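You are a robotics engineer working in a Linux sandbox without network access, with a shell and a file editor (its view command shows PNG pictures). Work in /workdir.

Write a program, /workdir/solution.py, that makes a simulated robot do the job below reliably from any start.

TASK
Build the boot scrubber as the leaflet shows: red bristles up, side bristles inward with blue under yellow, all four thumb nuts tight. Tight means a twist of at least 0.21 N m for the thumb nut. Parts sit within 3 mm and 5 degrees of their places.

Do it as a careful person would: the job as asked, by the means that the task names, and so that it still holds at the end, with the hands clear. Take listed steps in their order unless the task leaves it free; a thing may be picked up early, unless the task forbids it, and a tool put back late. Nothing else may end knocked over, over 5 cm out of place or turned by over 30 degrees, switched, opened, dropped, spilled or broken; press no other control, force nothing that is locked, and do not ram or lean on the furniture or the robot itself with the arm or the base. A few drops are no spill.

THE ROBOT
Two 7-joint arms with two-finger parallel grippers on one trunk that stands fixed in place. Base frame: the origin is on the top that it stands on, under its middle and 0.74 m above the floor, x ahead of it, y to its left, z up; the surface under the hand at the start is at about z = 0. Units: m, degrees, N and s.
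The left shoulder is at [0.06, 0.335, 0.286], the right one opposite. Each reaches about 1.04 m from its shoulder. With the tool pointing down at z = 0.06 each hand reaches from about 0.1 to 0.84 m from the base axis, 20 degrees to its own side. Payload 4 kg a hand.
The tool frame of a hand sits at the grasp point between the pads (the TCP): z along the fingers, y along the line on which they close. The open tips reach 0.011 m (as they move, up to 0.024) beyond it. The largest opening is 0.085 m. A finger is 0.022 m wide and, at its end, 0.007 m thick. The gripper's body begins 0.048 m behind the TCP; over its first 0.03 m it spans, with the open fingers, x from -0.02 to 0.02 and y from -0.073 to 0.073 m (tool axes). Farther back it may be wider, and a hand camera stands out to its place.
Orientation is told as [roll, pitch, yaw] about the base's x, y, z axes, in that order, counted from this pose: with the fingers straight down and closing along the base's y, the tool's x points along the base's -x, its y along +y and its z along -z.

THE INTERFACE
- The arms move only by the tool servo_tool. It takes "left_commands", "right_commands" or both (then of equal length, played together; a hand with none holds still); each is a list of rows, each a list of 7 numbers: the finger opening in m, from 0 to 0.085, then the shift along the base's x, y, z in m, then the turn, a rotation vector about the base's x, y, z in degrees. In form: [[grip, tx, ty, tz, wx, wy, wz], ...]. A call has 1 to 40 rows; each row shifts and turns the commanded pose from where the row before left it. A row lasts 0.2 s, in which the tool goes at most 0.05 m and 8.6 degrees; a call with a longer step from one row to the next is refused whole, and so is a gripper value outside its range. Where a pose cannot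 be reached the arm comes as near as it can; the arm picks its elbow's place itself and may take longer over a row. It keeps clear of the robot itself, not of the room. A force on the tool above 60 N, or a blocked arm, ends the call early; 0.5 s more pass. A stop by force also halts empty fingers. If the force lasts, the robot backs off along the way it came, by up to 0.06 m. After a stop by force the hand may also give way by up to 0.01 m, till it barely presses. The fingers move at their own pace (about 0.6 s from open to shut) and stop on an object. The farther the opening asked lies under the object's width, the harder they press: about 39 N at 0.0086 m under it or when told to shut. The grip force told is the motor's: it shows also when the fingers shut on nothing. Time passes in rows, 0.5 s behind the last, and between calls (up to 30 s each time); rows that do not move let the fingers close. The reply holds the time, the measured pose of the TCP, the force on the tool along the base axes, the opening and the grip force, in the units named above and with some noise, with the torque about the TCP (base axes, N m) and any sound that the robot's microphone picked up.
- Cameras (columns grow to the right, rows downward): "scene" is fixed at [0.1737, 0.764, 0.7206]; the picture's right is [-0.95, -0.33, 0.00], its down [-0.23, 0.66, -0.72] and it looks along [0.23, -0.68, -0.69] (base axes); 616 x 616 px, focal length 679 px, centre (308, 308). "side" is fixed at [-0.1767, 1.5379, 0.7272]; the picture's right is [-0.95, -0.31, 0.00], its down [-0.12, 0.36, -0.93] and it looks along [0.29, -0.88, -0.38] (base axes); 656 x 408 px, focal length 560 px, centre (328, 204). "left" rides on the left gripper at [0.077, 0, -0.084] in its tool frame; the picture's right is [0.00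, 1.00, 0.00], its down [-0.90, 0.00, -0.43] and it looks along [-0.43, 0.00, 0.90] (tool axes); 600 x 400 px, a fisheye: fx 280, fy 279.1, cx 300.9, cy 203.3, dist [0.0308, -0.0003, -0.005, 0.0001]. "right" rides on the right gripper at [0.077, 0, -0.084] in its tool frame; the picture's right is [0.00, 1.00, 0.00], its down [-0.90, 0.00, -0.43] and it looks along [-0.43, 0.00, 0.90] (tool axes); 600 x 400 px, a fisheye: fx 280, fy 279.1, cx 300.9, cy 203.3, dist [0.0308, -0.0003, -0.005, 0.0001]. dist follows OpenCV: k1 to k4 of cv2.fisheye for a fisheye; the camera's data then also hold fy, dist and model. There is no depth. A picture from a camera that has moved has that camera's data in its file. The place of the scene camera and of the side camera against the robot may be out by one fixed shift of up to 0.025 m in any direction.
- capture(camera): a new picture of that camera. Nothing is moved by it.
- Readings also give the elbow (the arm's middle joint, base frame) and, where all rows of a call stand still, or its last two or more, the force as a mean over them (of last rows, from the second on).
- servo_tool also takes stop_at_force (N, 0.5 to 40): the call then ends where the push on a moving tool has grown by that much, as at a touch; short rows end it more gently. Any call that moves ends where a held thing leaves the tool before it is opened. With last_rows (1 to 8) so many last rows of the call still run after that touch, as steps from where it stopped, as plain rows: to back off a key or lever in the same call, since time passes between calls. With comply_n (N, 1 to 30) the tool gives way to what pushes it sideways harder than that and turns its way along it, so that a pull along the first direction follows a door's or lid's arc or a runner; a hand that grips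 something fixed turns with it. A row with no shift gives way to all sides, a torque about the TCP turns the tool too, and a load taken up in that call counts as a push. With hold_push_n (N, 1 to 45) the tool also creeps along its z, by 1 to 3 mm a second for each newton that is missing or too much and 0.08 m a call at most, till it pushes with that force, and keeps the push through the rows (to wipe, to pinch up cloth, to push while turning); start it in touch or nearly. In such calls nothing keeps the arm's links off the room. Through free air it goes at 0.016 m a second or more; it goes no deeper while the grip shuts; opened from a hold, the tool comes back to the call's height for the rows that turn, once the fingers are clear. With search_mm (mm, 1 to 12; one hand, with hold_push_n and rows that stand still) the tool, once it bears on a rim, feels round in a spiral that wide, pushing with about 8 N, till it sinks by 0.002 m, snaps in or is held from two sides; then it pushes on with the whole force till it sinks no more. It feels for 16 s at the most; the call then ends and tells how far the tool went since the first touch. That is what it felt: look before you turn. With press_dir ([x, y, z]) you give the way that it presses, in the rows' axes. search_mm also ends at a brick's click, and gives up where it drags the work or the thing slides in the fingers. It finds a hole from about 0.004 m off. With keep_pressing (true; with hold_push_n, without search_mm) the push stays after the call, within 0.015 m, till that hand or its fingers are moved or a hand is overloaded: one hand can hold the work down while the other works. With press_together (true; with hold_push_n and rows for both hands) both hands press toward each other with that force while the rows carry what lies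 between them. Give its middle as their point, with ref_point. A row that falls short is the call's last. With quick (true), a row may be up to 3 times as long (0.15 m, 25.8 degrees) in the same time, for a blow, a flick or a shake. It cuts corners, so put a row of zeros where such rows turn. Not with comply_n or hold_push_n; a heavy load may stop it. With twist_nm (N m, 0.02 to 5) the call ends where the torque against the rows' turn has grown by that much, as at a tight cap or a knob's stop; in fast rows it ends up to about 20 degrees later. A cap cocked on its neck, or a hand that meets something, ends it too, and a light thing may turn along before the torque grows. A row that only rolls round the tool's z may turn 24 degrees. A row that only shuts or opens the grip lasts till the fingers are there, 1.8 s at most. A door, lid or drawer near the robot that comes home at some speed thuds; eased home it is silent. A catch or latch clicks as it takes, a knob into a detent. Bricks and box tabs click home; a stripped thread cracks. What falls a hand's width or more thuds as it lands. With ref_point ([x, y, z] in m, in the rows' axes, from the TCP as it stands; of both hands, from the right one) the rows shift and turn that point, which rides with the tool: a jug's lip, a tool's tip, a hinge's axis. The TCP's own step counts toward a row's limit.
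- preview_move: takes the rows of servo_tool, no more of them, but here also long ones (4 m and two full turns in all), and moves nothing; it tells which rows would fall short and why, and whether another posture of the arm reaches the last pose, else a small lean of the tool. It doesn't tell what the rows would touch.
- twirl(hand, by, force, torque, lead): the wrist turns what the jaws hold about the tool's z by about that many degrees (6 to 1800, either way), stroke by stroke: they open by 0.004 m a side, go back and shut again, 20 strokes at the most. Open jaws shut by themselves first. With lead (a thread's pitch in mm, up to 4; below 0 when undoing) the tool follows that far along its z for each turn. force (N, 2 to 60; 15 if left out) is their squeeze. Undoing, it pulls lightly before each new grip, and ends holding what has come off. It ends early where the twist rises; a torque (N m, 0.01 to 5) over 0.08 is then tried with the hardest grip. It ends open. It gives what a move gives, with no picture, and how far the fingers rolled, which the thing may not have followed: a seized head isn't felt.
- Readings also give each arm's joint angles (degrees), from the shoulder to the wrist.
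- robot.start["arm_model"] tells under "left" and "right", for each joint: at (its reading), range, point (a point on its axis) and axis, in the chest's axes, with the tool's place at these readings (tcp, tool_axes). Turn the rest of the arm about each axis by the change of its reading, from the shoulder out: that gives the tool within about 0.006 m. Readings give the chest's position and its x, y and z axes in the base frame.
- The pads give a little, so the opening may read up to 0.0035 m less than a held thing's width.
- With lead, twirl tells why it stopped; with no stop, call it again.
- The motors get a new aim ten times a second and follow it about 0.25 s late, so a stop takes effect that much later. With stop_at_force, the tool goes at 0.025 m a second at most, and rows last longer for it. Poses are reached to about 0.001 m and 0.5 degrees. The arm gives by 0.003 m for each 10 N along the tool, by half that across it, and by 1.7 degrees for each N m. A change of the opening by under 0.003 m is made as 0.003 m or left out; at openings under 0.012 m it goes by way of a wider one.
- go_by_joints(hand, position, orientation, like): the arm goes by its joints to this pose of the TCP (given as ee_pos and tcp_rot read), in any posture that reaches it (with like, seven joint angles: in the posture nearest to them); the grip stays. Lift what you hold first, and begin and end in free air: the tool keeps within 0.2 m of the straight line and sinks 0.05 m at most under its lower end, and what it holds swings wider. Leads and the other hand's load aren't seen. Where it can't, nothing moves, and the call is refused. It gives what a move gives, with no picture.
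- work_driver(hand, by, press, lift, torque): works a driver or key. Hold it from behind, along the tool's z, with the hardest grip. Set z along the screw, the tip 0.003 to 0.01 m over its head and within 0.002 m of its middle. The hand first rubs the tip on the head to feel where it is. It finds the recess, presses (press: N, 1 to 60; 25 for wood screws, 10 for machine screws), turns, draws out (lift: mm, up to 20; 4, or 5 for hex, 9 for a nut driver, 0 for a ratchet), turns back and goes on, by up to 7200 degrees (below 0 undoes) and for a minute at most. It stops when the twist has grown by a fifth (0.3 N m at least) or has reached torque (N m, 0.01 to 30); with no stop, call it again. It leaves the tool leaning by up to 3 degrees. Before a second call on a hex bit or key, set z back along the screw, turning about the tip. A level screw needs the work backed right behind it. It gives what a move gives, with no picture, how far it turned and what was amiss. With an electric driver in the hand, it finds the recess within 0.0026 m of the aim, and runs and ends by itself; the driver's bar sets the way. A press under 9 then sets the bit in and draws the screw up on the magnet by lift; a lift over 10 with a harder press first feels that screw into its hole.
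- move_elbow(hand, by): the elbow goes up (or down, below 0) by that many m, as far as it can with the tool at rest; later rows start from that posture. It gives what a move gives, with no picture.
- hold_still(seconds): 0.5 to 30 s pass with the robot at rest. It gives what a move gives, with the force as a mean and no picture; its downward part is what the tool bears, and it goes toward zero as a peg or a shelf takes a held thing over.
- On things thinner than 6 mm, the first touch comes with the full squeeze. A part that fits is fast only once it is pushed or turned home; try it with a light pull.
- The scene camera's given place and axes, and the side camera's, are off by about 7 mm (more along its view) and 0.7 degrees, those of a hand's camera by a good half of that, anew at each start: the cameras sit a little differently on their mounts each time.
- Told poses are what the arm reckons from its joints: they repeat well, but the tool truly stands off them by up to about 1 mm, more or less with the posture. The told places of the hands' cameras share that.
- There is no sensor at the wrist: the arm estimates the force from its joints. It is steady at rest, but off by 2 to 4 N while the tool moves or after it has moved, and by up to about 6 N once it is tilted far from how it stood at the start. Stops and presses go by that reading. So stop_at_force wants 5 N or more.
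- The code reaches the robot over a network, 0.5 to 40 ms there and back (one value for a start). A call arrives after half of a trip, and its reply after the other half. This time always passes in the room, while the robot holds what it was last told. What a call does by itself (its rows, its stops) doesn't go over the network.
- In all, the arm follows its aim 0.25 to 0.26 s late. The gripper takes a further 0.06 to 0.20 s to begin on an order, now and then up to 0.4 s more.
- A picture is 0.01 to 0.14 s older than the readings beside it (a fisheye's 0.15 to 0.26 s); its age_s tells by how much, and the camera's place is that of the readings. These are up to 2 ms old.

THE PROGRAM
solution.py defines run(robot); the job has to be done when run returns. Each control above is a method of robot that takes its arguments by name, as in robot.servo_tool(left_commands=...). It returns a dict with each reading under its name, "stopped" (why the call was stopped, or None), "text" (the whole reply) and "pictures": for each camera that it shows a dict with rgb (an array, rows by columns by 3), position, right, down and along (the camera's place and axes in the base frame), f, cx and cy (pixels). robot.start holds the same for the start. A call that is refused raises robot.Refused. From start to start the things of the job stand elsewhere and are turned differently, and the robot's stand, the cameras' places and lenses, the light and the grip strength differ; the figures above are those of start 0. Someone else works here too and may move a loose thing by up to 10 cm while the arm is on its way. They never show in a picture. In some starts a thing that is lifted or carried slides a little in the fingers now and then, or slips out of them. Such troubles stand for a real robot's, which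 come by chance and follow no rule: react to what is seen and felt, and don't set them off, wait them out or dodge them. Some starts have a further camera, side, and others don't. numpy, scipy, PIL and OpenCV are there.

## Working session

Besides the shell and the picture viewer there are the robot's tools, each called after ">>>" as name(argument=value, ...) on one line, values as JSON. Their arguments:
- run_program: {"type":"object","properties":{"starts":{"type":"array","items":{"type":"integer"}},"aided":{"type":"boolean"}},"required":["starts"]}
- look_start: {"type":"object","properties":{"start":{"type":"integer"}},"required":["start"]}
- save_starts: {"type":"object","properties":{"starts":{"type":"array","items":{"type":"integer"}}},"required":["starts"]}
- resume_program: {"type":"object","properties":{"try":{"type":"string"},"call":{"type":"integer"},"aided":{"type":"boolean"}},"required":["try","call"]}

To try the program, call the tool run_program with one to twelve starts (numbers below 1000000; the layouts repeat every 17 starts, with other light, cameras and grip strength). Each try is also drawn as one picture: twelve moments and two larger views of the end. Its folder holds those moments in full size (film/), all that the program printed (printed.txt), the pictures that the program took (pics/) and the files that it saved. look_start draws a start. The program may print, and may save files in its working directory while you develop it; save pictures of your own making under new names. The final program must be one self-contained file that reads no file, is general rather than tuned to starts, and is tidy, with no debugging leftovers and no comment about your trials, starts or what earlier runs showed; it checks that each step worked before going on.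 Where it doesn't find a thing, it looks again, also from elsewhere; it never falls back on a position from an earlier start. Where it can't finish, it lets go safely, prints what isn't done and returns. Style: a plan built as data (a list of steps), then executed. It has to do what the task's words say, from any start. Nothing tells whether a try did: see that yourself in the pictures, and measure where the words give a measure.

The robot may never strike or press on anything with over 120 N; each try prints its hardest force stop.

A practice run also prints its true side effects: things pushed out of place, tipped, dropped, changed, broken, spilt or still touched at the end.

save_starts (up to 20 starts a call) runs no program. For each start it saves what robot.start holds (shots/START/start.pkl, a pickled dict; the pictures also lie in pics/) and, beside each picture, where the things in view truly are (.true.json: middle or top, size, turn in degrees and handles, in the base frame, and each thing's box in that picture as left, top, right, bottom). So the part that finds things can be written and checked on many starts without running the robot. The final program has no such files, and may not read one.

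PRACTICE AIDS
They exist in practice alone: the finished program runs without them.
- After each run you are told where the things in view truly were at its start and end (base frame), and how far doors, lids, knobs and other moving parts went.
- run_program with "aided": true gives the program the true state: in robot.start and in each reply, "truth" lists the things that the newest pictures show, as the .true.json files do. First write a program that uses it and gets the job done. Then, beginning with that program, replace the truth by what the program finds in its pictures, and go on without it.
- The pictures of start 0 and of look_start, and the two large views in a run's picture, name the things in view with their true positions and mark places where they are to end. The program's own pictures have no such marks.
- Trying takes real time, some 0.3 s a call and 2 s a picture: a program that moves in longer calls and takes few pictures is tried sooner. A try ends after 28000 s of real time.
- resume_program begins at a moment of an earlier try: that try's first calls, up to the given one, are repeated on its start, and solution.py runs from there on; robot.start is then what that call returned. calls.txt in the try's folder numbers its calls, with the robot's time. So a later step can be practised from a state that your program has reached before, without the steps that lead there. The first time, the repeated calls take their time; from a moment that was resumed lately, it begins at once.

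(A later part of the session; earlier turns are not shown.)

```bash
cd /workdir && cat src/f_job.py
```

```text
# ------------------------------------------------------------------------------------------ job

HOVER = 85.0
TIGHT = 0.34  # N m
STROKE = 280.0
SEARCH_PLACES = [(280, 0), (280, 230), (460, 250), (460, -250), (280, -230), (200, -110), (200, 110)]


def viewpoint(place, yaw, back=90.0, pitch=0.0):
    """The tool's pose for looking down at a place from 300 mm above the table."""
    camera = shift(*place[:2, 3], 300) @ spin(z=yaw) @ shift(x=-back) @ spin(y=pitch) @ DOWN
    return camera @ shift(*-CAMERA[:3, 3])


class Job:
    """The robot at work: the methods that take a step are the actions of the plan."""

    def __init__(self, robot):
        self.robot, self.scene = robot, Scene()
        self.arms = [Arm(robot, "right"), Arm(robot, "left")]
        self.active = self.arms[1]  # the other one keeps out of the way
        self.moves = []             # those that have been tried for the present step
        self.pulls = []             # likewise
        self.searches = 0           # how often the present step has searched in vain
        self.taken_from = None      # the tool's pose when it took up its load

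    # Getting about

    def travel(self, arm, goal):
        """Takes the tool to the goal, over all that lies between and no higher than needed."""
        if arm is not self.active:
            self.park()
            self.active = arm
        body = [solid.surface[::3] for solid in finger_solids(arm.grip) + HAND_BODY]
        body = np.vstack(body + ([arm.load.surface] if arm.load else []))
        ceiling = self.scene.ceiling()
        arm.raise_elbow()
        path, heights = [arm.pose] + arm.sweep(arm.pose, goal), []
        for pose in path:
            points = transform(pose, body)
            heights.append(max(pose[2, 3] + max(0, *ceiling[cells(points)] - points[:, 2]), arm.least_height(pose)))
        rising = np.maximum.accumulate(heights[1:] + heights[-1:])
        falling = np.maximum.accumulate((heights[:1] + heights[:-1])[::-1])[::-1]
        heights = np.maximum(heights, np.minimum(rising, falling))
        path = [at_height(pose, z) for pose, z in zip(path, heights)] + [goal]
        if not arm.reaches(path):
            arm.barred.append(goal)
            raise Trouble(f"the {arm.name} arm can't get there")
        arm.move(path, rest=1)
        arm.raise_elbow()

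    def park(self):
        """Takes the active arm out of the other's way, and back into its usual posture."""
        arm = self.active
        home = shift(400, 450 * arm.side, 260) @ spin(z=180) @ DOWN
        try:
            self.travel(arm, home)
        except Trouble:
            if not arm.twisted:
                raise
            raised = at_height(arm.pose, home[2, 3])
            arm.play(arm.rows([raised, shift(*raised[:3, 3]) @ spin(z=yaw_of(raised)) @ DOWN]))
        if arm.twisted and arm.pose[2, 3] > 200:
            arm.untwist(home)
        if distance(arm.pose, home) > 20:
            raise Trouble(f"the {arm.name} arm doesn't get out of the way")

    def arm_costs(self):
        return {arm: 0 if arm is self.active else 2 for arm in self.arms}

    # Looking

    def views_of(self, arm, poses):
        views = []
        for pose in poses:
            self.travel(arm, pose)
            if arm.grip < 85:
                arm.set_grip(85)
            views.append(arm.look())
        return views

    def circle(self, place):
        """Three views of a place from different sides."""
        place = shift(np.clip(place[0, 3], 200, 500), np.clip(place[1, 3], -400, 450))
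        arm = self.active if place[1, 3] * self.active.side > -150 else self.arms[self.active is self.arms[0]]
        swings = (100, 180, 260) if arm.swing(arm.pose) < 180 else (260, 180, 100)
        return self.views_of(arm, [viewpoint(place, arm.azimuth(place @ DOWN) + swing) for swing in swings])

    def look_around(self, place):
        self.scene.update(self.circle(place), place)

    def search(self, kind, slot):
        """Looks all over the table, and then once more from other places, while a part is missing."""
        scene = self.scene
        if scene.missing(kind) and self.searches < 2:
            places = [shift(x + 50 * self.searches, y * 1.4 ** self.searches + scene.base.pose[1, 3])
                      for x, y in SEARCH_PLACES]
            for place in sorted(places, key=partial(distance, self.active.pose)):
                if scene.missing(kind):
                    self.look_around(place)
            self.searches += scene.missing(kind) > 0
            if not scene.parts(kind):  # it may have dropped into its place, which a touch will tell
                scene.loose.append(Thing(kind, scene.base.pose @ slot))
        if not scene.parts(kind):
            raise Impasse(f"no {kind.name} is to be found")

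    def survey(self, step):
        scene = self.scene = Scene()
        overviews = (self.views_of(self.arms[0], [viewpoint(shift(300, y), yaw)])[0]
                     for y, yaw in ((0, 270), (0, 180), (200, 180), (-200, 180)))
        scene.base = next(filter(None, (find_base(BASE, view) for view in overviews)), None)
        if scene.base is None:
            raise Trouble("the base isn't to be seen")
        rounds, sides = [], []
        for arm in self.arms:
            place = scene.base.pose
            views = self.views_of(arm, [viewpoint(place, 0, back=20, pitch=15)]
                                  + [viewpoint(place, yaw * arm.side) for yaw in (90, 180, 270)])
            scene.base = calibrate(arm, scene.base, views)
            if scene.base.match < 0.75:
                raise Trouble("the views of the base don't agree")
            rounds += views
            sides += self.circle(shift(380, place[1, 3] + 250 * arm.side))
        scene.leaflet = find_leaflet(rounds + sides, scene.base)
        if scene.leaflet.match < 0.4:
            raise Trouble("the leaflet isn't to be seen")
        scene.add_missing(sides, tumbled=False)
        scene.add_missing(rounds + sides, tumbled=False)
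        scene.note_table()

    def confirm(self, arm, part):
        """Measures the part anew from close by."""
        views, others = [arm.look()], self.scene.things(but=part)
        found = refit(part, views, IN_PLACE, others)
        if found.match < 0.55 or distance(found.pose, part.pose) > 8:
            raise Trouble(f"the {part.kind.name} is no longer where it was")
        part.pose = found.pose

    # Handling parts

    def choose(self, kind, slot):
        """The best way to bring a part to the slot, or failing that to where it is easier to take."""
        scene, arms, goal = self.scene, self.arm_costs(), self.scene.base.pose @ slot
        parts = sorted(scene.parts(kind), key=lambda part: distance(part.pose, goal))
        parts = [part for part in parts if scene.base.gap(part.surface).min() < 3] or parts
        goals = {part: [(distance(part.pose, goal) / 40, goal)] for part in parts if part.upright}
        move = best_move(scene, goals, arms, self.moves, LAY_ASIDE + 20)
        if not move and (self.moves or not self.pulls):
            self.pull(best_roll(scene, part, arms) for part in parts if not (part.upright or part.rest()[0].righting))
        move = move or best_move(scene, {part: free_places(scene, part, arms) for part in parts},
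                                 arms, self.moves, OUT_OF_QUESTION)
        if not move or sum(distance(tried.part.pose, move.part.pose) < 10 for tried in self.moves) >= 3:
            self.pull(best_pull(scene, part, arms, self.pulls) for part in ([move.part] if move else parts))
        if not move:
            raise Impasse(f"there is no room to take the {kind.name}")
        self.moves.append(move)
        return move

    def pull(self, pulls):
        """Makes the first of these pulls that is possible, and ends the attempt with it."""
        pull = next(filter(None, pulls), None)
        if pull is None:
            return
        arm, self.moves = pull.arm, []
        self.pulls.append(pull)
        arm.set_grip(0)
        self.travel(arm, shift(z=3) @ pull.tool @ shift(z=-APPROACH))
        if not arm.feel(shift(z=3) @ pull.tool):
            arm.feel(shift(z=-8) @ pull.tool, force=7)
        arm.play(arm.rows([pull.way @ arm.pose], step=5), hold_push_n=14, press_dir=[0, 0, -1])
        arm.move([shift(z=15) @ arm.pose])
        pull.part.pose = pull.way @ pull.part.pose
        raise Trouble(f"the {pull.part.kind.name} had to be pulled to where it can be taken")

    def pick_up(self, move):
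        arm, part = move.arm, move.part
        arm.grip = move.opening
        self.travel(arm, shift(z=HOVER) @ part.pose @ move.closing)
        self.scene.loose.remove(part)
        self.confirm(arm, part)
        arm.move([part.pose @ move.closing @ shift(z=-APPROACH)])
        if arm.feel(part.pose @ move.closing):
            raise Trouble("something is in the fingers' way")
        self.confirm(arm, part)
        arm.settle(part.pose @ move.closing)
        if not arm.take(move.grasp.width):
            raise Trouble(f"the fingers didn't close on the {part.kind.name}")
        arm.load, self.taken_from = Thing(part.kind, inverse(move.grasp.held)), arm.pose
        if arm.feel(shift(z=25) @ arm.pose, force=20) or not arm.holds():
            raise Trouble(f"the {part.kind.name} didn't come along")

    def release(self, arm):
        """Opens the fingers and draws them back."""
        if arm.load and arm.holds():
            self.scene.loose.append(Thing(arm.load.kind, arm.pose @ arm.load.pose))
        arm.load = None
        arm.set_grip(max(arm.grip, arm.width + 10))
        arm.move([shift(z=45) @ arm.pose if lean_of(arm.pose) < 35 else arm.pose @ shift(z=-45)])

    def put_down(self, arm, tool):
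        self.travel(arm, shift(z=25) @ tool)
        arm.feel(shift(z=-15) @ tool, force=7)
        self.release(arm)

    def line_up(self, arm, slot, rise):
        """Brings the load just over the slot, as one picture shows both; returns the seated tool's pose."""
        for _ in range(4):
            view = arm.look()
            part = fit_in_fingers(Thing(arm.load.kind, arm.pose @ arm.load.pose), view, [self.scene.base])
            base = fit(self.scene.base, [view], IN_PLACE, [part], (), (5, 3, 2, 2))
            if not arm.holds() or part.match < 0.5 or base.match < 0.4:
                raise Trouble(f"the {part.kind.name} and its place aren't seen as they should be")
            seat = base.pose @ slot @ inverse(part.pose) @ arm.pose
            close = distance(arm.pose, shift(z=rise + 8) @ seat) < 2
            arm.settle(shift(z=rise + 8) @ seat)
            if close:
                break
        return seat

    def insert(self, arm, slot, entry):
        """Lowers the load into a pocket or onto the studs, which begin at the height of the entry."""
        rise, tool = entry - slot[2, 3], self.scene.base.pose @ slot @ inverse(arm.load.pose)
        self.travel(arm, shift(z=rise + 20) @ tool)
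        for _ in range(3):
            seat = self.line_up(arm, slot, rise)[2, 3]
            for _ in range(4):
                arm.feel(at_height(arm.pose, tool[2, 3] - 4))
                caught = arm.pose[2, 3]
                if caught > tool[2, 3] + 2.5:
                    arm.search()
                if arm.pose[2, 3] < seat + 2.5 or arm.pose[2, 3] > caught - 2:
                    break
            if arm.pose[2, 3] - seat < rise - 2:
                return self.release(arm)
            arm.move([shift(z=10) @ arm.pose])
        raise Trouble(f"the {arm.load.kind.name} doesn't go in")

    def bring(self, move, slot, entry):
        self.pick_up(move)
        if distance(move.goal, self.scene.base.pose @ slot) > 1:
            self.put_down(move.arm, move.goal @ move.grasp.held)
            raise Trouble(f"the {move.part.kind.name} had to be laid down for a better grip")
        self.insert(move.arm, inverse(self.scene.base.pose) @ move.goal, entry)

    def press_on(self, arm, tool, top):
        """Presses down with the tips of the shut fingers; returns how far above the top they are stopped."""
        tool = shift(z=top - lowest(tool, 0)) @ tool
        arm.set_grip(0)
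        if arm is self.active and distance(arm.pose, tool) < 60:
            arm.move([shift(z=15) @ tool])
        else:
            self.travel(arm, shift(z=15) @ tool)
        arm.feel(shift(z=-5) @ tool)
        above = arm.pose[2, 3] - tool[2, 3]
        arm.move([shift(z=10) @ arm.pose])
        arm.grip = 50
        arm.move([shift(z=15) @ arm.pose])
        return above

    def mount(self, step):
        self.search(step.kind, step.slot)
        scene, move = self.scene, self.choose(step.kind, step.slot)
        place, part = scene.base.pose @ step.slot, move.part
        if scene.part_in(step.kind, step.slot) is not part or distance(move.goal, place) > 1:
            self.bring(move, step.slot, step.entry)
            part = scene.loose[-1]
        tool = move.goal @ shift(y=-move.grasp.held[1, 3]) @ move.grasp.held
        above = self.press_on(move.arm, tool, transform(place, step.kind.surface)[:, 2].max())
        part.pose = shift(z=above if above > 2.5 else 0) @ place
        self.confirm(move.arm, part)
        if abs(above) > 2.5 or scene.part_in(step.kind, step.slot) is not part:
            raise Trouble(f"the {step.kind.name} isn't seated")
        scene.join(part, step.slot)

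    # The thumb nuts

    def reach_for_nut(self, slot, height):
        """Puts the open fingers round the nut on this stud; returns the arm and the tool's pose."""
        nut = self.scene.base.pose @ at_height(slot, height)
        tool = shift(*nut[:3, 3]) @ grasps(NUT, NUT.rests[0])[0].held
        arm = min(self.arms, key=lambda arm: self.arm_costs()[arm] - arm.side * nut[1, 3] / 50)
        tool = tool @ spin(z=arm.swing(tool) - 180 - STROKE / 2)
        arm.grip = NUT_WIDTH + 12
        self.travel(arm, shift(z=25) @ tool)
        base = fit(self.scene.base, [arm.look()], IN_PLACE, (), (), (5, 3, 2, 2))
        if base.match < 0.4:
            raise Trouble("the base is no longer where it was")
        tool[:2, 3] = (base.pose @ slot)[:2, 3]
        if arm.feel(tool):
            raise Trouble("something is in the fingers' way")
        return arm, tool

    def run_down(self, arm, tool, depth):
        """Turns the nut down in long strokes till it bears on the rail."""
        sunk = 0.0
        for _ in range(int(depth / THREAD_PITCH * 360 / STROKE) + 5):
            arm.settle(shift(z=-min(sunk, depth) - 0.5) @ tool)
            if not arm.take(NUT_WIDTH):
                raise Trouble("the fingers didn't close on the thumb nut")
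            bears = arm.roll(-STROKE, twist_nm=0.4)
            arm.set_grip(NUT_WIDTH + 10)
            turned = (yaw_of(tool) - yaw_of(arm.pose) + 30) % 360 - 30
            arm.roll(turned)
            sunk += THREAD_PITCH * turned / 360
            if bears and sunk > depth - 3:
                return
        raise Trouble("the thumb nut doesn't run down")

    def twist_tight(self, arm, tool):
        arm.settle(tool)
        arm.roll(-60)
        arm.reading = self.robot.twirl(hand=arm.name, by=360, torque=TIGHT, lead=THREAD_PITCH)
        tight = "rose to the torque" in (arm.reading["stopped"] or "")
        arm.grip = arm.width
        self.release(arm)
        if not tight:
            raise Trouble("the thumb nut doesn't get tight")

    def screw_on(self, step):
        scene, start = self.scene, at_height(step.slot, THREAD_START)
        self.search(NUT, start)
        nut = scene.part_in(NUT, at_height(step.slot, (THREAD_START + NUT_SEAT) / 2), slack=6)
        if not nut:
            self.bring(self.choose(NUT, start), start, step.entry)
            nut = scene.loose[-1]
        height = np.clip((inverse(scene.base.pose) @ nut.pose)[2, 3], NUT_SEAT, THREAD_START)
        arm, tool = self.reach_for_nut(step.slot, height)
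        self.run_down(arm, tool, height - NUT_SEAT)
        nut.pose = scene.base.pose @ step.slot
        self.twist_tight(arm, shift(z=NUT_SEAT - height) @ tool)
        if self.press_on(arm, arm.pose, STUD_TOP) > 2:
            raise Trouble("the thumb nut isn't down on the rail")
        scene.join(nut, step.slot)

    def retighten(self, step):
        self.twist_tight(*self.reach_for_nut(step.slot, NUT_SEAT))

    def stand_clear(self, step):
        self.park()

    # When an attempt has failed

    def let_go(self):
        """Empties the hand: what it still holds goes back, or else straight down."""
        arm = self.active
        if arm.load and arm.holds():
            with contextlib.suppress(Trouble, self.robot.Refused):
                return self.put_down(arm, self.taken_from)
        if arm.load and arm.holds():
            arm.feel(at_height(arm.pose, 20), force=7)
        with contextlib.suppress(Trouble):
            self.release(arm)

    def carry_out(self, step):
        self.moves, self.pulls, self.searches, place = [], [], 0, None
        for _ in range(ATTEMPTS):
            try:
                if place is not None:
                    self.let_go()
                    if self.active.twisted:
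                        self.park()
                    if step.kind:
                        self.look_around(place)
                return step.action(self, step)
            except (Trouble, self.robot.Refused) as trouble:
                print(f"{step.text}: {trouble}")
                place = self.active.pose
        raise Impasse(f"it didn't work in {ATTEMPTS} attempts")


# ----------------------------------------------------------------------------------------- plan

ATTEMPTS = 16


@dataclass
class Step:
    text: str
    action: object
    kind: Kind = None
    slot: np.ndarray = None  # the part's place, in the frame of the scrubber's base
    entry: float = STUD_TOP  # the height at which it meets the base


def build_plan():
    plan = [Step("find the base and the parts", Job.survey)]
    for number, x in enumerate(BRUSH_POCKETS, 1):
        slot = shift(x, 0, POCKET_FLOOR) @ spin(z=90)
        plan.append(Step(f"fit red brush {number}, bristles up", Job.mount, RED, slot, TRAY_TOP))
    slot = shift(BAR_POCKET, 0, POCKET_FLOOR) @ spin(z=90)
    plan.append(Step("fit the mud bar", Job.mount, BAR, slot, TRAY_TOP))
    height = COLLAR_TOP
    for kind in (BLUE, YELLOW, RAIL):
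        for number, turn in enumerate((0, 180), 1):
            slot = spin(z=turn) @ shift(0, -STUD_Y, height)
            plan.append(Step(f"fit {kind.name} {number}", Job.mount, kind, slot))
        height += kind.solids[0].high[2]
    nuts = list(enumerate((shift(x, y, NUT_SEAT) for x, y in STUDS), 1))
    plan += [Step(f"screw on thumb nut {number}", Job.screw_on, NUT, slot) for number, slot in nuts]
    plan += [Step(f"check that nut {number} is tight", Job.retighten, NUT, slot) for number, slot in nuts[::-1]]
    return plan + [Step("take the hands away", Job.stand_clear)]


def run(robot):
    job, plan = Job(robot), build_plan()
    for number, step in enumerate(plan):
        try:
            job.carry_out(step)
        except Impasse as impasse:
            with contextlib.suppress(Trouble, robot.Refused):
                job.let_go()
                job.park()
            print(f"Stopped: {impasse}.  Not done:", "; ".join(later.text for later in plan[number:]))
            return
    print("The boot scrubber is built.")
```

```bash
cd /workdir && cat src/z_dev.py src/y_drop.py src/y_early.py; cat dev/dsum.py; cat dev/ed.py; ls dev
```

```text
# ---- development logging
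import sys, time, pickle
_T0 = time.time(); _S = {'n': 0, 'truth': [], 'job': None, 'joined': []}
np.set_printoptions(precision=1, suppress=True, linewidth=200)
_KINDS = {'red bottom brush': RED, 'mud bar': BAR, 'blue side brush': BLUE, 'yellow side brush': YELLOW, 'clamp rail': RAIL, 'thumb nut': NUT}
def _log(*a):
    j = _S['job']; print(f"[{int(time.time()-_T0)} {int(time.process_time())} t{j.active.reading['t'] if j else 0}]", *a)
def _centre(kind, pose): return transform(pose, (kind.surface.min(0) + kind.surface.max(0)) / 2)
def _true(kind, pose):
    T = [t for t in _S['truth'] if _KINDS.get(t['name']) is kind]
    if not T: return ''
    c = _centre(kind, pose)
    t = min(T, key=lambda t: np.linalg.norm(np.array(t['centre'])*1000 - c))
    return f"err {c - np.array(t['centre'])*1000} tilt {np.degrees(np.arccos(np.clip(pose[2,2],-1,1))):.0f}/{t['tilt']}"
def _unknown(kind):
    sc = _S['job'].scene; known = [_centre(kind, t.pose) for t in sc.parts(kind)] + [_centre(kind, sc.base.pose @ s) for n, s in _S['joined'] if n == kind.name]
    return [(t['centre'], t['yaw'], t['tilt']) for t in _S['truth'] if _KINDS.get(t['name']) is kind and all(np.linalg.norm(np.array(t['centre'])*1000 - c) > 14 for c in known)]
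def _wrap(cls, name, after=None, before=None):
    old = getattr(cls, name) if cls else globals()[name]
    def new(*a, **k):
        if before: before(*a, **k)
        r = old(*a, **k)
        if after: after(r, *a, **k)
        return r
    setattr(cls, name, new) if cls else globals().__setitem__(name, new)
    return new
def _look(self):
    self.play(self.still(1)); o = self.robot.capture(camera=self.name); _S['truth'] = o.get('truth', []); p = o['pictures'][self.name]; v = View(p, self); v.n = _S['n']
    sc = _S['job'].scene; pk = lambda t: None if t is None else (t.kind.name, t.pose)
    pickle.dump(dict(picture={k: x for k, x in p.items() if k != 'rgb'}, png=cv2.imencode('.png', p['rgb'])[1], truth=_S['truth'], reading={k: x for k, x in self.reading.items() if k not in ('pictures', 'truth', 'text')}, hand=self.name, mount=self.mount, base=pk(sc.base), leaflet=pk(sc.leaflet), loose=[pk(t) for t in sc.loose], load=pk(self.load), joined=_S['joined'][:], table=np.packbits(sc.table)), open(f"v{_S['n']:03d}.pkl", 'wb')); _S['n'] += 1
    return v
Arm.look = _look
_wrap(Scene, 'join', before=lambda s, part, slot: (_S['joined'].append((part.kind.name, slot)), _log('  joined', part.kind.name, np.array(part.misfit(s.base.pose @ slot)), _true(part.kind, s.base.pose @ slot))))
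_wrap(Job, 'carry_out', before=lambda s, step: _log('STEP', step.text))
_wrap(None, 'calibrate', after=lambda r, arm, b, v: _log('  calib', arm.name, as_vector(arm.mount), 'base', r.pose[:3, 3], f'{yaw_of(r.pose):.1f} m {r.match:.2f}'))
_wrap(None, 'find_leaflet', after=lambda r, *a: _log('  leaflet', r.pose[:2, 3], f'm {r.match:.2f}'))
_wrap(None, 'recognise', after=lambda r, kind, views, others, tumbled=False, wanted=1: _log('  recognise', kind.name, 'T' if tumbled else '', f'v{views[0].n}-{views[-1].n}', [f"{t.pose[:3,3].round()} m{t.match:.2f}" + (' ' + _true(kind, t.pose) if tumbled else '') for t in r], *(['TRUE', _unknown(kind)] if tumbled and kind in PARTS else [])))
_wrap(Job, 'choose', after=lambda m, s, kind, slot: _log('  move', m.arm.name, m.part.pose[:3, 3].round(), f'yaw {yaw_of(m.part.pose):.0f} rest', m.part.rest()[0].turn, 'grasp', m.grasp.held[:3, 3].round(), f'lean {lean_of(m.part.pose @ m.closing):.0f}/{lean_of(m.goal @ m.grasp.held):.0f} op {m.opening:.0f} goal', m.goal[:3, 3].round(), 'eff %.1f %.1f' % (m.arm.effort(m.part.pose @ m.closing), m.arm.effort(m.goal @ m.grasp.held)), 'room %.1f %.1f' % (hand_clearance(m.part.pose @ m.closing, m.opening, s.scene.obstacles(m.part), 20), hand_clearance(m.goal @ m.grasp.held, m.grasp.width + 10, s.scene.obstacles(m.part), 20))))
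_wrap(None, 'best_roll', after=lambda q, sc, part, *a: _log('  roll', part.kind.name, part.pose[:3, 3].round(), q and (q.arm.name, q.way[:2, 3].round())))
_wrap(None, 'best_pull', after=lambda q, sc, part, *a: _log('  pull', part.kind.name, part.pose[:3, 3].round(), q and (q.arm.name, q.way[:2, 3].round(), f'lean {lean_of(q.tool):.0f}')))
_wrap(Arm, 'untwist', before=lambda s, g: _S.__setitem__('j', s.read('joint angles')), after=lambda r, s, g: _log('    untwist', s.name, _S['j'], s.read('joint angles'), s.pose[:3, 3]))
_refit = refit
def refit(thing, views, spread, others=()):
    r = _refit(thing, views, spread, others)
    if len(views) == 1 or (r.match < 0.7 and sys._getframe(1).f_code.co_name in ('update', 'follow_base')): _log('    refit', thing.kind.name, f'v{views[-1].n} m {r.match:.2f} sup {r.support}/{r.shown} d {distance(r.pose, thing.pose):.1f}', _true(r.kind, r.pose))
    return r
_wrap(None, 'fit_in_fingers', after=lambda r, t, v, o: _log('    inhand', f'v{v.n} m {r.match:.2f}', as_vector(inverse(v.tool) @ r.pose @ inverse(t.pose) @ v.tool @ spin())[3:], transform(inverse(v.tool), r.pose[:3, 3]) - transform(inverse(v.tool), t.pose[:3, 3]), _true(r.kind, r.pose)))
def _felt(r, s, goal, force=10.0, **o):
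    if r or o: _log('    feel', 'hit' if r else 'free', (s.pose - goal)[:3, 3], 'F', s.read('ft_force'), f'w {s.width:.1f}', o or '', (s.reading['stopped'] or '')[:70] if 'changed by' not in (s.reading['stopped'] or '') else '')
_wrap(Arm, 'feel', after=_felt)
_wrap(Arm, 'take', after=lambda r, s, w: r or _log(f'    take {w} got {s.width:.1f}'))
_wrap(Arm, 'roll', after=lambda r, s, turn, **o: r and _log('    roll', f'z {s.pose[2,3]:.1f} sw {s.swing(s.pose):.0f} T', s.reading[s.name + '_wrist_torque'], s.read('ft_force'), r[:80]))
_wrap(Arm, 'search', before=lambda s: _S.__setitem__('p', s.pose), after=lambda r, s: _log('    search', (s.pose - _S['p'])[:3, 3], 'F', s.read('ft_force'), (s.reading['stopped'] or '')[30:80]))
_wrap(Job, 'press_on', after=lambda r, *a: _log(f'    press {r:.1f}'))
_wrap(Arm, 'reaches', after=lambda r, s, P: r or _log('    UNREACHABLE', s.name, 'from', s.pose[:3, 3], s.read('joint angles'), 'to', P[-1][:3, 3], f'y{yaw_of(P[-1]):.0f} l{lean_of(P[-1]):.0f} axis', P[-1][:3, 2] * 10, f'sw {s.swing(P[-1]):.0f} span {np.linalg.norm(s.wrist(P[-1])):.0f}', _S.get('preview')))
_move = Arm.move
def _newmove(s, poses, step=45.0, rest=0):
    p0, j0 = s.pose, s.read('joint angles')
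    try: return _move(s, poses, step, rest)
    except Trouble:
        _log('    MOVE from', p0[:3, 3], f'y{yaw_of(p0):.0f}', j0, 'to', poses[-1][:3, 3], f'y{yaw_of(poses[-1]):.0f} l{lean_of(poses[-1]):.0f}', 'got', s.pose[:3, 3], f'y{yaw_of(s.pose):.0f}', s.read('joint angles'), s.read('elbow') * 1000, s.read('ft_force')); raise
Arm.move = _newmove
_run = run
def run(robot):
    sys.stdout = open('log.txt', 'w', buffering=1)
    init = Job.__init__
    def new(s, robot): init(s, robot); _S['job'] = s
    Job.__init__ = new
    class Proxy:
        def __getattr__(s, k):
            f = getattr(robot, k)
            if k not in ('twirl', 'move_elbow', 'servo_tool', 'preview_move'): return f
            def g(**a):
                o = f(**a)
                if k == 'twirl': _log('    twirl', o.get('fingers rolled'), o.get('strokes'), o['stopped'], [(t['centre'], t['yaw']) for t in o.get('truth', []) if 'nut' in t['name'] and np.linalg.norm(np.array(t['centre']) - o[a['hand'] + '_ee_pos']) < .05])
                if 'hold_push_n' in a and 'search_mm' not in a: _log('    drag', o['stopped'], [(np.array(o[h + '_ee_pos']) * 1000, o[h + '_ft_force']) for h in ('left', 'right') if h + '_commands' in a])
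                if k == 'preview_move': _S['preview'] = o['text'][:260].replace('\n', ' | ')
                for key in o:
                    if 'sound' in key or 'heard' in key: _log('    SOUND', key, o[key])
                return o
            return g
    try: _run(Proxy())
    except Exception:
        import traceback; traceback.print_exc(file=sys.stdout)
    _log('END')

_rng = np.random.default_rng()
_D = {'due': False}
_P = {RED: .5, BAR: .7, BLUE: .4, YELLOW: .4, RAIL: .4, NUT: .5}
_carry_out = Job.carry_out
def _new_carry_out(s, step):
    if step.action is Job.retighten: return
    _D['due'] = step.kind in _P and _rng.random() < _P[step.kind]
    try: return _carry_out(s, step)
    except Impasse as e:
        if step.kind not in (RED, BAR, NUT, RAIL) : raise
        _D['due'] = False
        print('GAVE UP', step.text, e)
        with contextlib.suppress(Trouble, s.robot.Refused): s.let_go()
        if s.scene.missing(step.kind): s.scene.unfitted[step.kind] -= 1
        if step.kind is RAIL: raise
Job.carry_out = _new_carry_out
_move2 = Arm.move
def _dropping(s, poses, step=45.0, rest=0):
    if _D['due'] and s.load and len(poses) > 3:
        _D['due'] = False
        rows = s.rows(poses, step); k = int(_rng.integers(0, len(rows) - 1)); s.grip = s.width + 12
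        s.play(rows[:k] + [[s.grip / 1000] + r[1:] for r in rows[k:k + 3]] + s.still(2))
        _log('    DROP', s.load.kind.name, f'row {k}/{len(rows)}', s.pose[:3, 3])
        raise Trouble('dropped on purpose')
    return _move2(s, poses, step, rest)
Arm.move = _dropping
def _no_screw(s, step):
    scene, start = s.scene, at_height(step.slot, THREAD_START)
    s.search(NUT, start)
    nut = scene.part_in(NUT, at_height(step.slot, (THREAD_START + NUT_SEAT) / 2), slack=6)
    if not nut:
        s.bring(s.choose(NUT, start), start, step.entry); nut = scene.loose[-1]
    s.active.look(); scene.join(nut, start)
Job.screw_on = _no_screw

_P.update({RED: .6, BAR: 1.0})
_plan = build_plan
def build_plan(): p = _plan(); return p[:5] + p[-1:]
_la = Job.look_around
def _timed(s, place):
    if time.time() - _T0 > 2700: raise Impasse('time')
    return _la(s, place)
Job.look_around = _timed
import sys,re
# per step with trouble: what was dropped, where it truly lay, and the troubles that followed
for d in sys.argv[1:]:
    print('==',d); steps=open(d+'/log.txt').read().split(' STEP ')[1:]
    for s in steps:
        L=s.split('\n'); tr=[l.split(': ',1)[1] for l in L if l.startswith(L[0]+':')]
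        if not tr: continue
        dr=[l for l in L if 'DROP' in l]; rec=[l for l in L if 'recognise' in l and ' T ' in l]
        ok='OK  ' if any('joined' in l for l in L) else 'FAIL'
        short=lambda t: {'dropped on':'D','no longer':'moved','laid down':'laid',"didn't close":'noclose','no room':'noroom',"can't get":'unreach',"come along":'nolift',"fingers' way":'blocked',"aren't seen":'unseen',"go in":'noin',"seated":'unseated','left the tool':'slip','fell short':'short','force':'force','pulled':'PULL'}
        ts=[next((v for k,v in short(t).items() if k in t),t[:30]) for t in tr]
        first=''
        if rec:
            m=re.search(r"(v\d+-\d+) (\[.*\]) TRUE (.*)",rec[0]); first=m[1]+' '+re.sub(r'\s+',' ',m[2]).replace('. ',' ').replace('.]',']')[:75]+' T '+m[3][:60] if m else ''
        z=dr[0].rstrip(' ]').split()[-1][:3] if dr else ''
        print(ok,L[0][4:22].ljust(18),z,' '.join(ts)[:80],'|',first)
def sub(f,a,b):
    f='/workdir/src/'+f; s=open(f).read(); assert s.count(a)==1,(f,a,s.count(a)); open(f,'w').write(s.replace(a,b))
def between(f,a,b,new):
    f='/workdir/src/'+f; s=open(f).read(); assert s.count(a)==1,(f,a,s.count(a)); i=s.index(a); j=s.index(b,i) if b else len(s); open(f,'w').write(s[:i]+new+s[j:])
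a.png
b.png
b1.py
b2.py
b3.py
b4.py
cases.py
core0.py
data.py
det.py
det0.pkl
det1.pkl
detsum.py
dims.py
dsum.py
ed.py
fb2.py
fitbase.py
gsum.py
lay.py
lib0.py
m.py
m2.py
m3.py
m4.py
s1.py
s2.py
s3.py
s4.py
s5.py
s6.py
show.py
t1.py
t10.py
t2.py
t3.py
t4.py
t5.py
t6.py
t7.py
t8.py
t9.py
v.py
vis0.py
w.py
```

```bash
cd /workdir && rm -rf src_v4 && cp -r src src_v4 && ./mk.sh z_dev.py && cat dev/b4.py && cat dev/b3.py | head -40 && grep -c . /tmp/b4_0.txt /tmp/b4_1.txt; grep BAD /tmp/b4_0.txt /tmp/b4_1.txt | cut -c1-200
```

```text
1635 solution.py
from dev.b3 import *
out=[]
for d,n,(c,yaw,tilt),ok in barcases()[int(sys.argv[1])::2]:
    views=[lv(d,n+i) for i in range(3)]; others=[o for o in views[0].scene.things() if o.kind is not BAR]
    near=[v for v in views if v.overlooks(shift(*np.array(c)*1000))]
    if d in ('015_start66','016_start71','016_start84') and n>75: continue
    r=recognise(BAR,views,others,True,1)
    e=np.linalg.norm(centre(r[0])-np.array(c)*1000) if r else None
    t=abs(np.degrees(np.arccos(r[0].pose[2,2]))-tilt) if r else None
    print(d[-11:],n,tilt,'near',len(near),'was',int(ok),'NONE' if not r else ('GOOD' if e<4 and t<8 else 'BAD')+f' {e:.1f} {t:.0f} m{r[0].match:.2f}',flush=True)
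from dev.cases import *
import sys
def barcases():
    out=[]
    for d in sorted(glob.glob('runs/01[456]_start*')):
        d=d[5:]
        for l in open(f'runs/{d}/log.txt'):
            m=re.search(r"recognise mud bar T v(\d+)-(\d+) (\[.*\]) TRUE (.*)",l)
            if m and len(ast.literal_eval(m[4]))==1: out.append((d,int(m[1]),ast.literal_eval(m[4])[0],m[3]!='[]'))
    return out
def true_poses(c,yaw,tilt):
    c=np.array(c)*1000
    for s in (1,-1):
        R=spin(z=yaw)@spin(x=s*tilt); yield shift(*c)@R@shift(z=-22)
        R=spin(z=yaw)@spin(y=s*tilt); yield shift(*c)@R@shift(z=-22)
if __name__=='__main__':
    for d,n,(c,yaw,tilt),ok in barcases():
        views=[lv(d,n+i) for i in range(3)]; others=views[0].scene.things(); others=[o for o in others if o.kind is not BAR]
        near=[v for v in views if v.overlooks(shift(*np.array(c)*1000))]
        if len(near)<2: print(d,n,c,tilt,'far'); continue
        best=max((fit(Thing(BAR,P),near,(3,3,1,3,3,3),others,(),(3,2,2)) for P in true_poses(c,yaw,tilt)),key=by_match)
        g=[(np.linalg.norm((centre(t)-np.array(c)*1000)[:2]),t) for lvl in (0,10) for r in BAR.rests for v in views for t in guesses(BAR,r,v,others,lvl)]
        g=[(round(e),round(t.misfit(best.pose)[1])) for e,t in g if e<30 and t.misfit(best.pose)[1]<35]
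        print(d[-11:],n,tilt,'was',int(ok),f'near {len(near)} m {best.match:.2f} sup {best.support} con {contrast(best,near,others):.2f} cr {credit(best,near,others):.2f} sunk {best.sunk(others):.2f} err',(centre(best)-np.array(c)*1000).round(1),sorted(g)[:3],flush=True)
/tmp/b4_0.txt:60
/tmp/b4_1.txt:58
/tmp/b4_0.txt:014_start42 81 92 near 3 was 1 BAD 5.3 12 m0.68
/tmp/b4_0.txt:016_start69 67 0 near 3 was 1 BAD 19.3 114 m0.65
/tmp/b4_0.txt:016_start69 86 0 near 3 was 0 BAD 8.7 15 m0.66
/tmp/b4_0.txt:016_start71 42 71 near 3 was 1 BAD 7.5 12 m0.65
/tmp/b4_0.txt:016_start71 64 104 near 3 was 1 BAD 6.7 0 m0.58
/tmp/b4_0.txt:016_start75 42 104 near 3 was 1 BAD 4.9 14 m0.75
/tmp/b4_1.txt:015_start52 69 0 near 3 was 0 BAD 462.2 104 m0.69
/tmp/b4_1.txt:016_start71 69 104 near 3 was 0 BAD 6.2 0 m0.56
```

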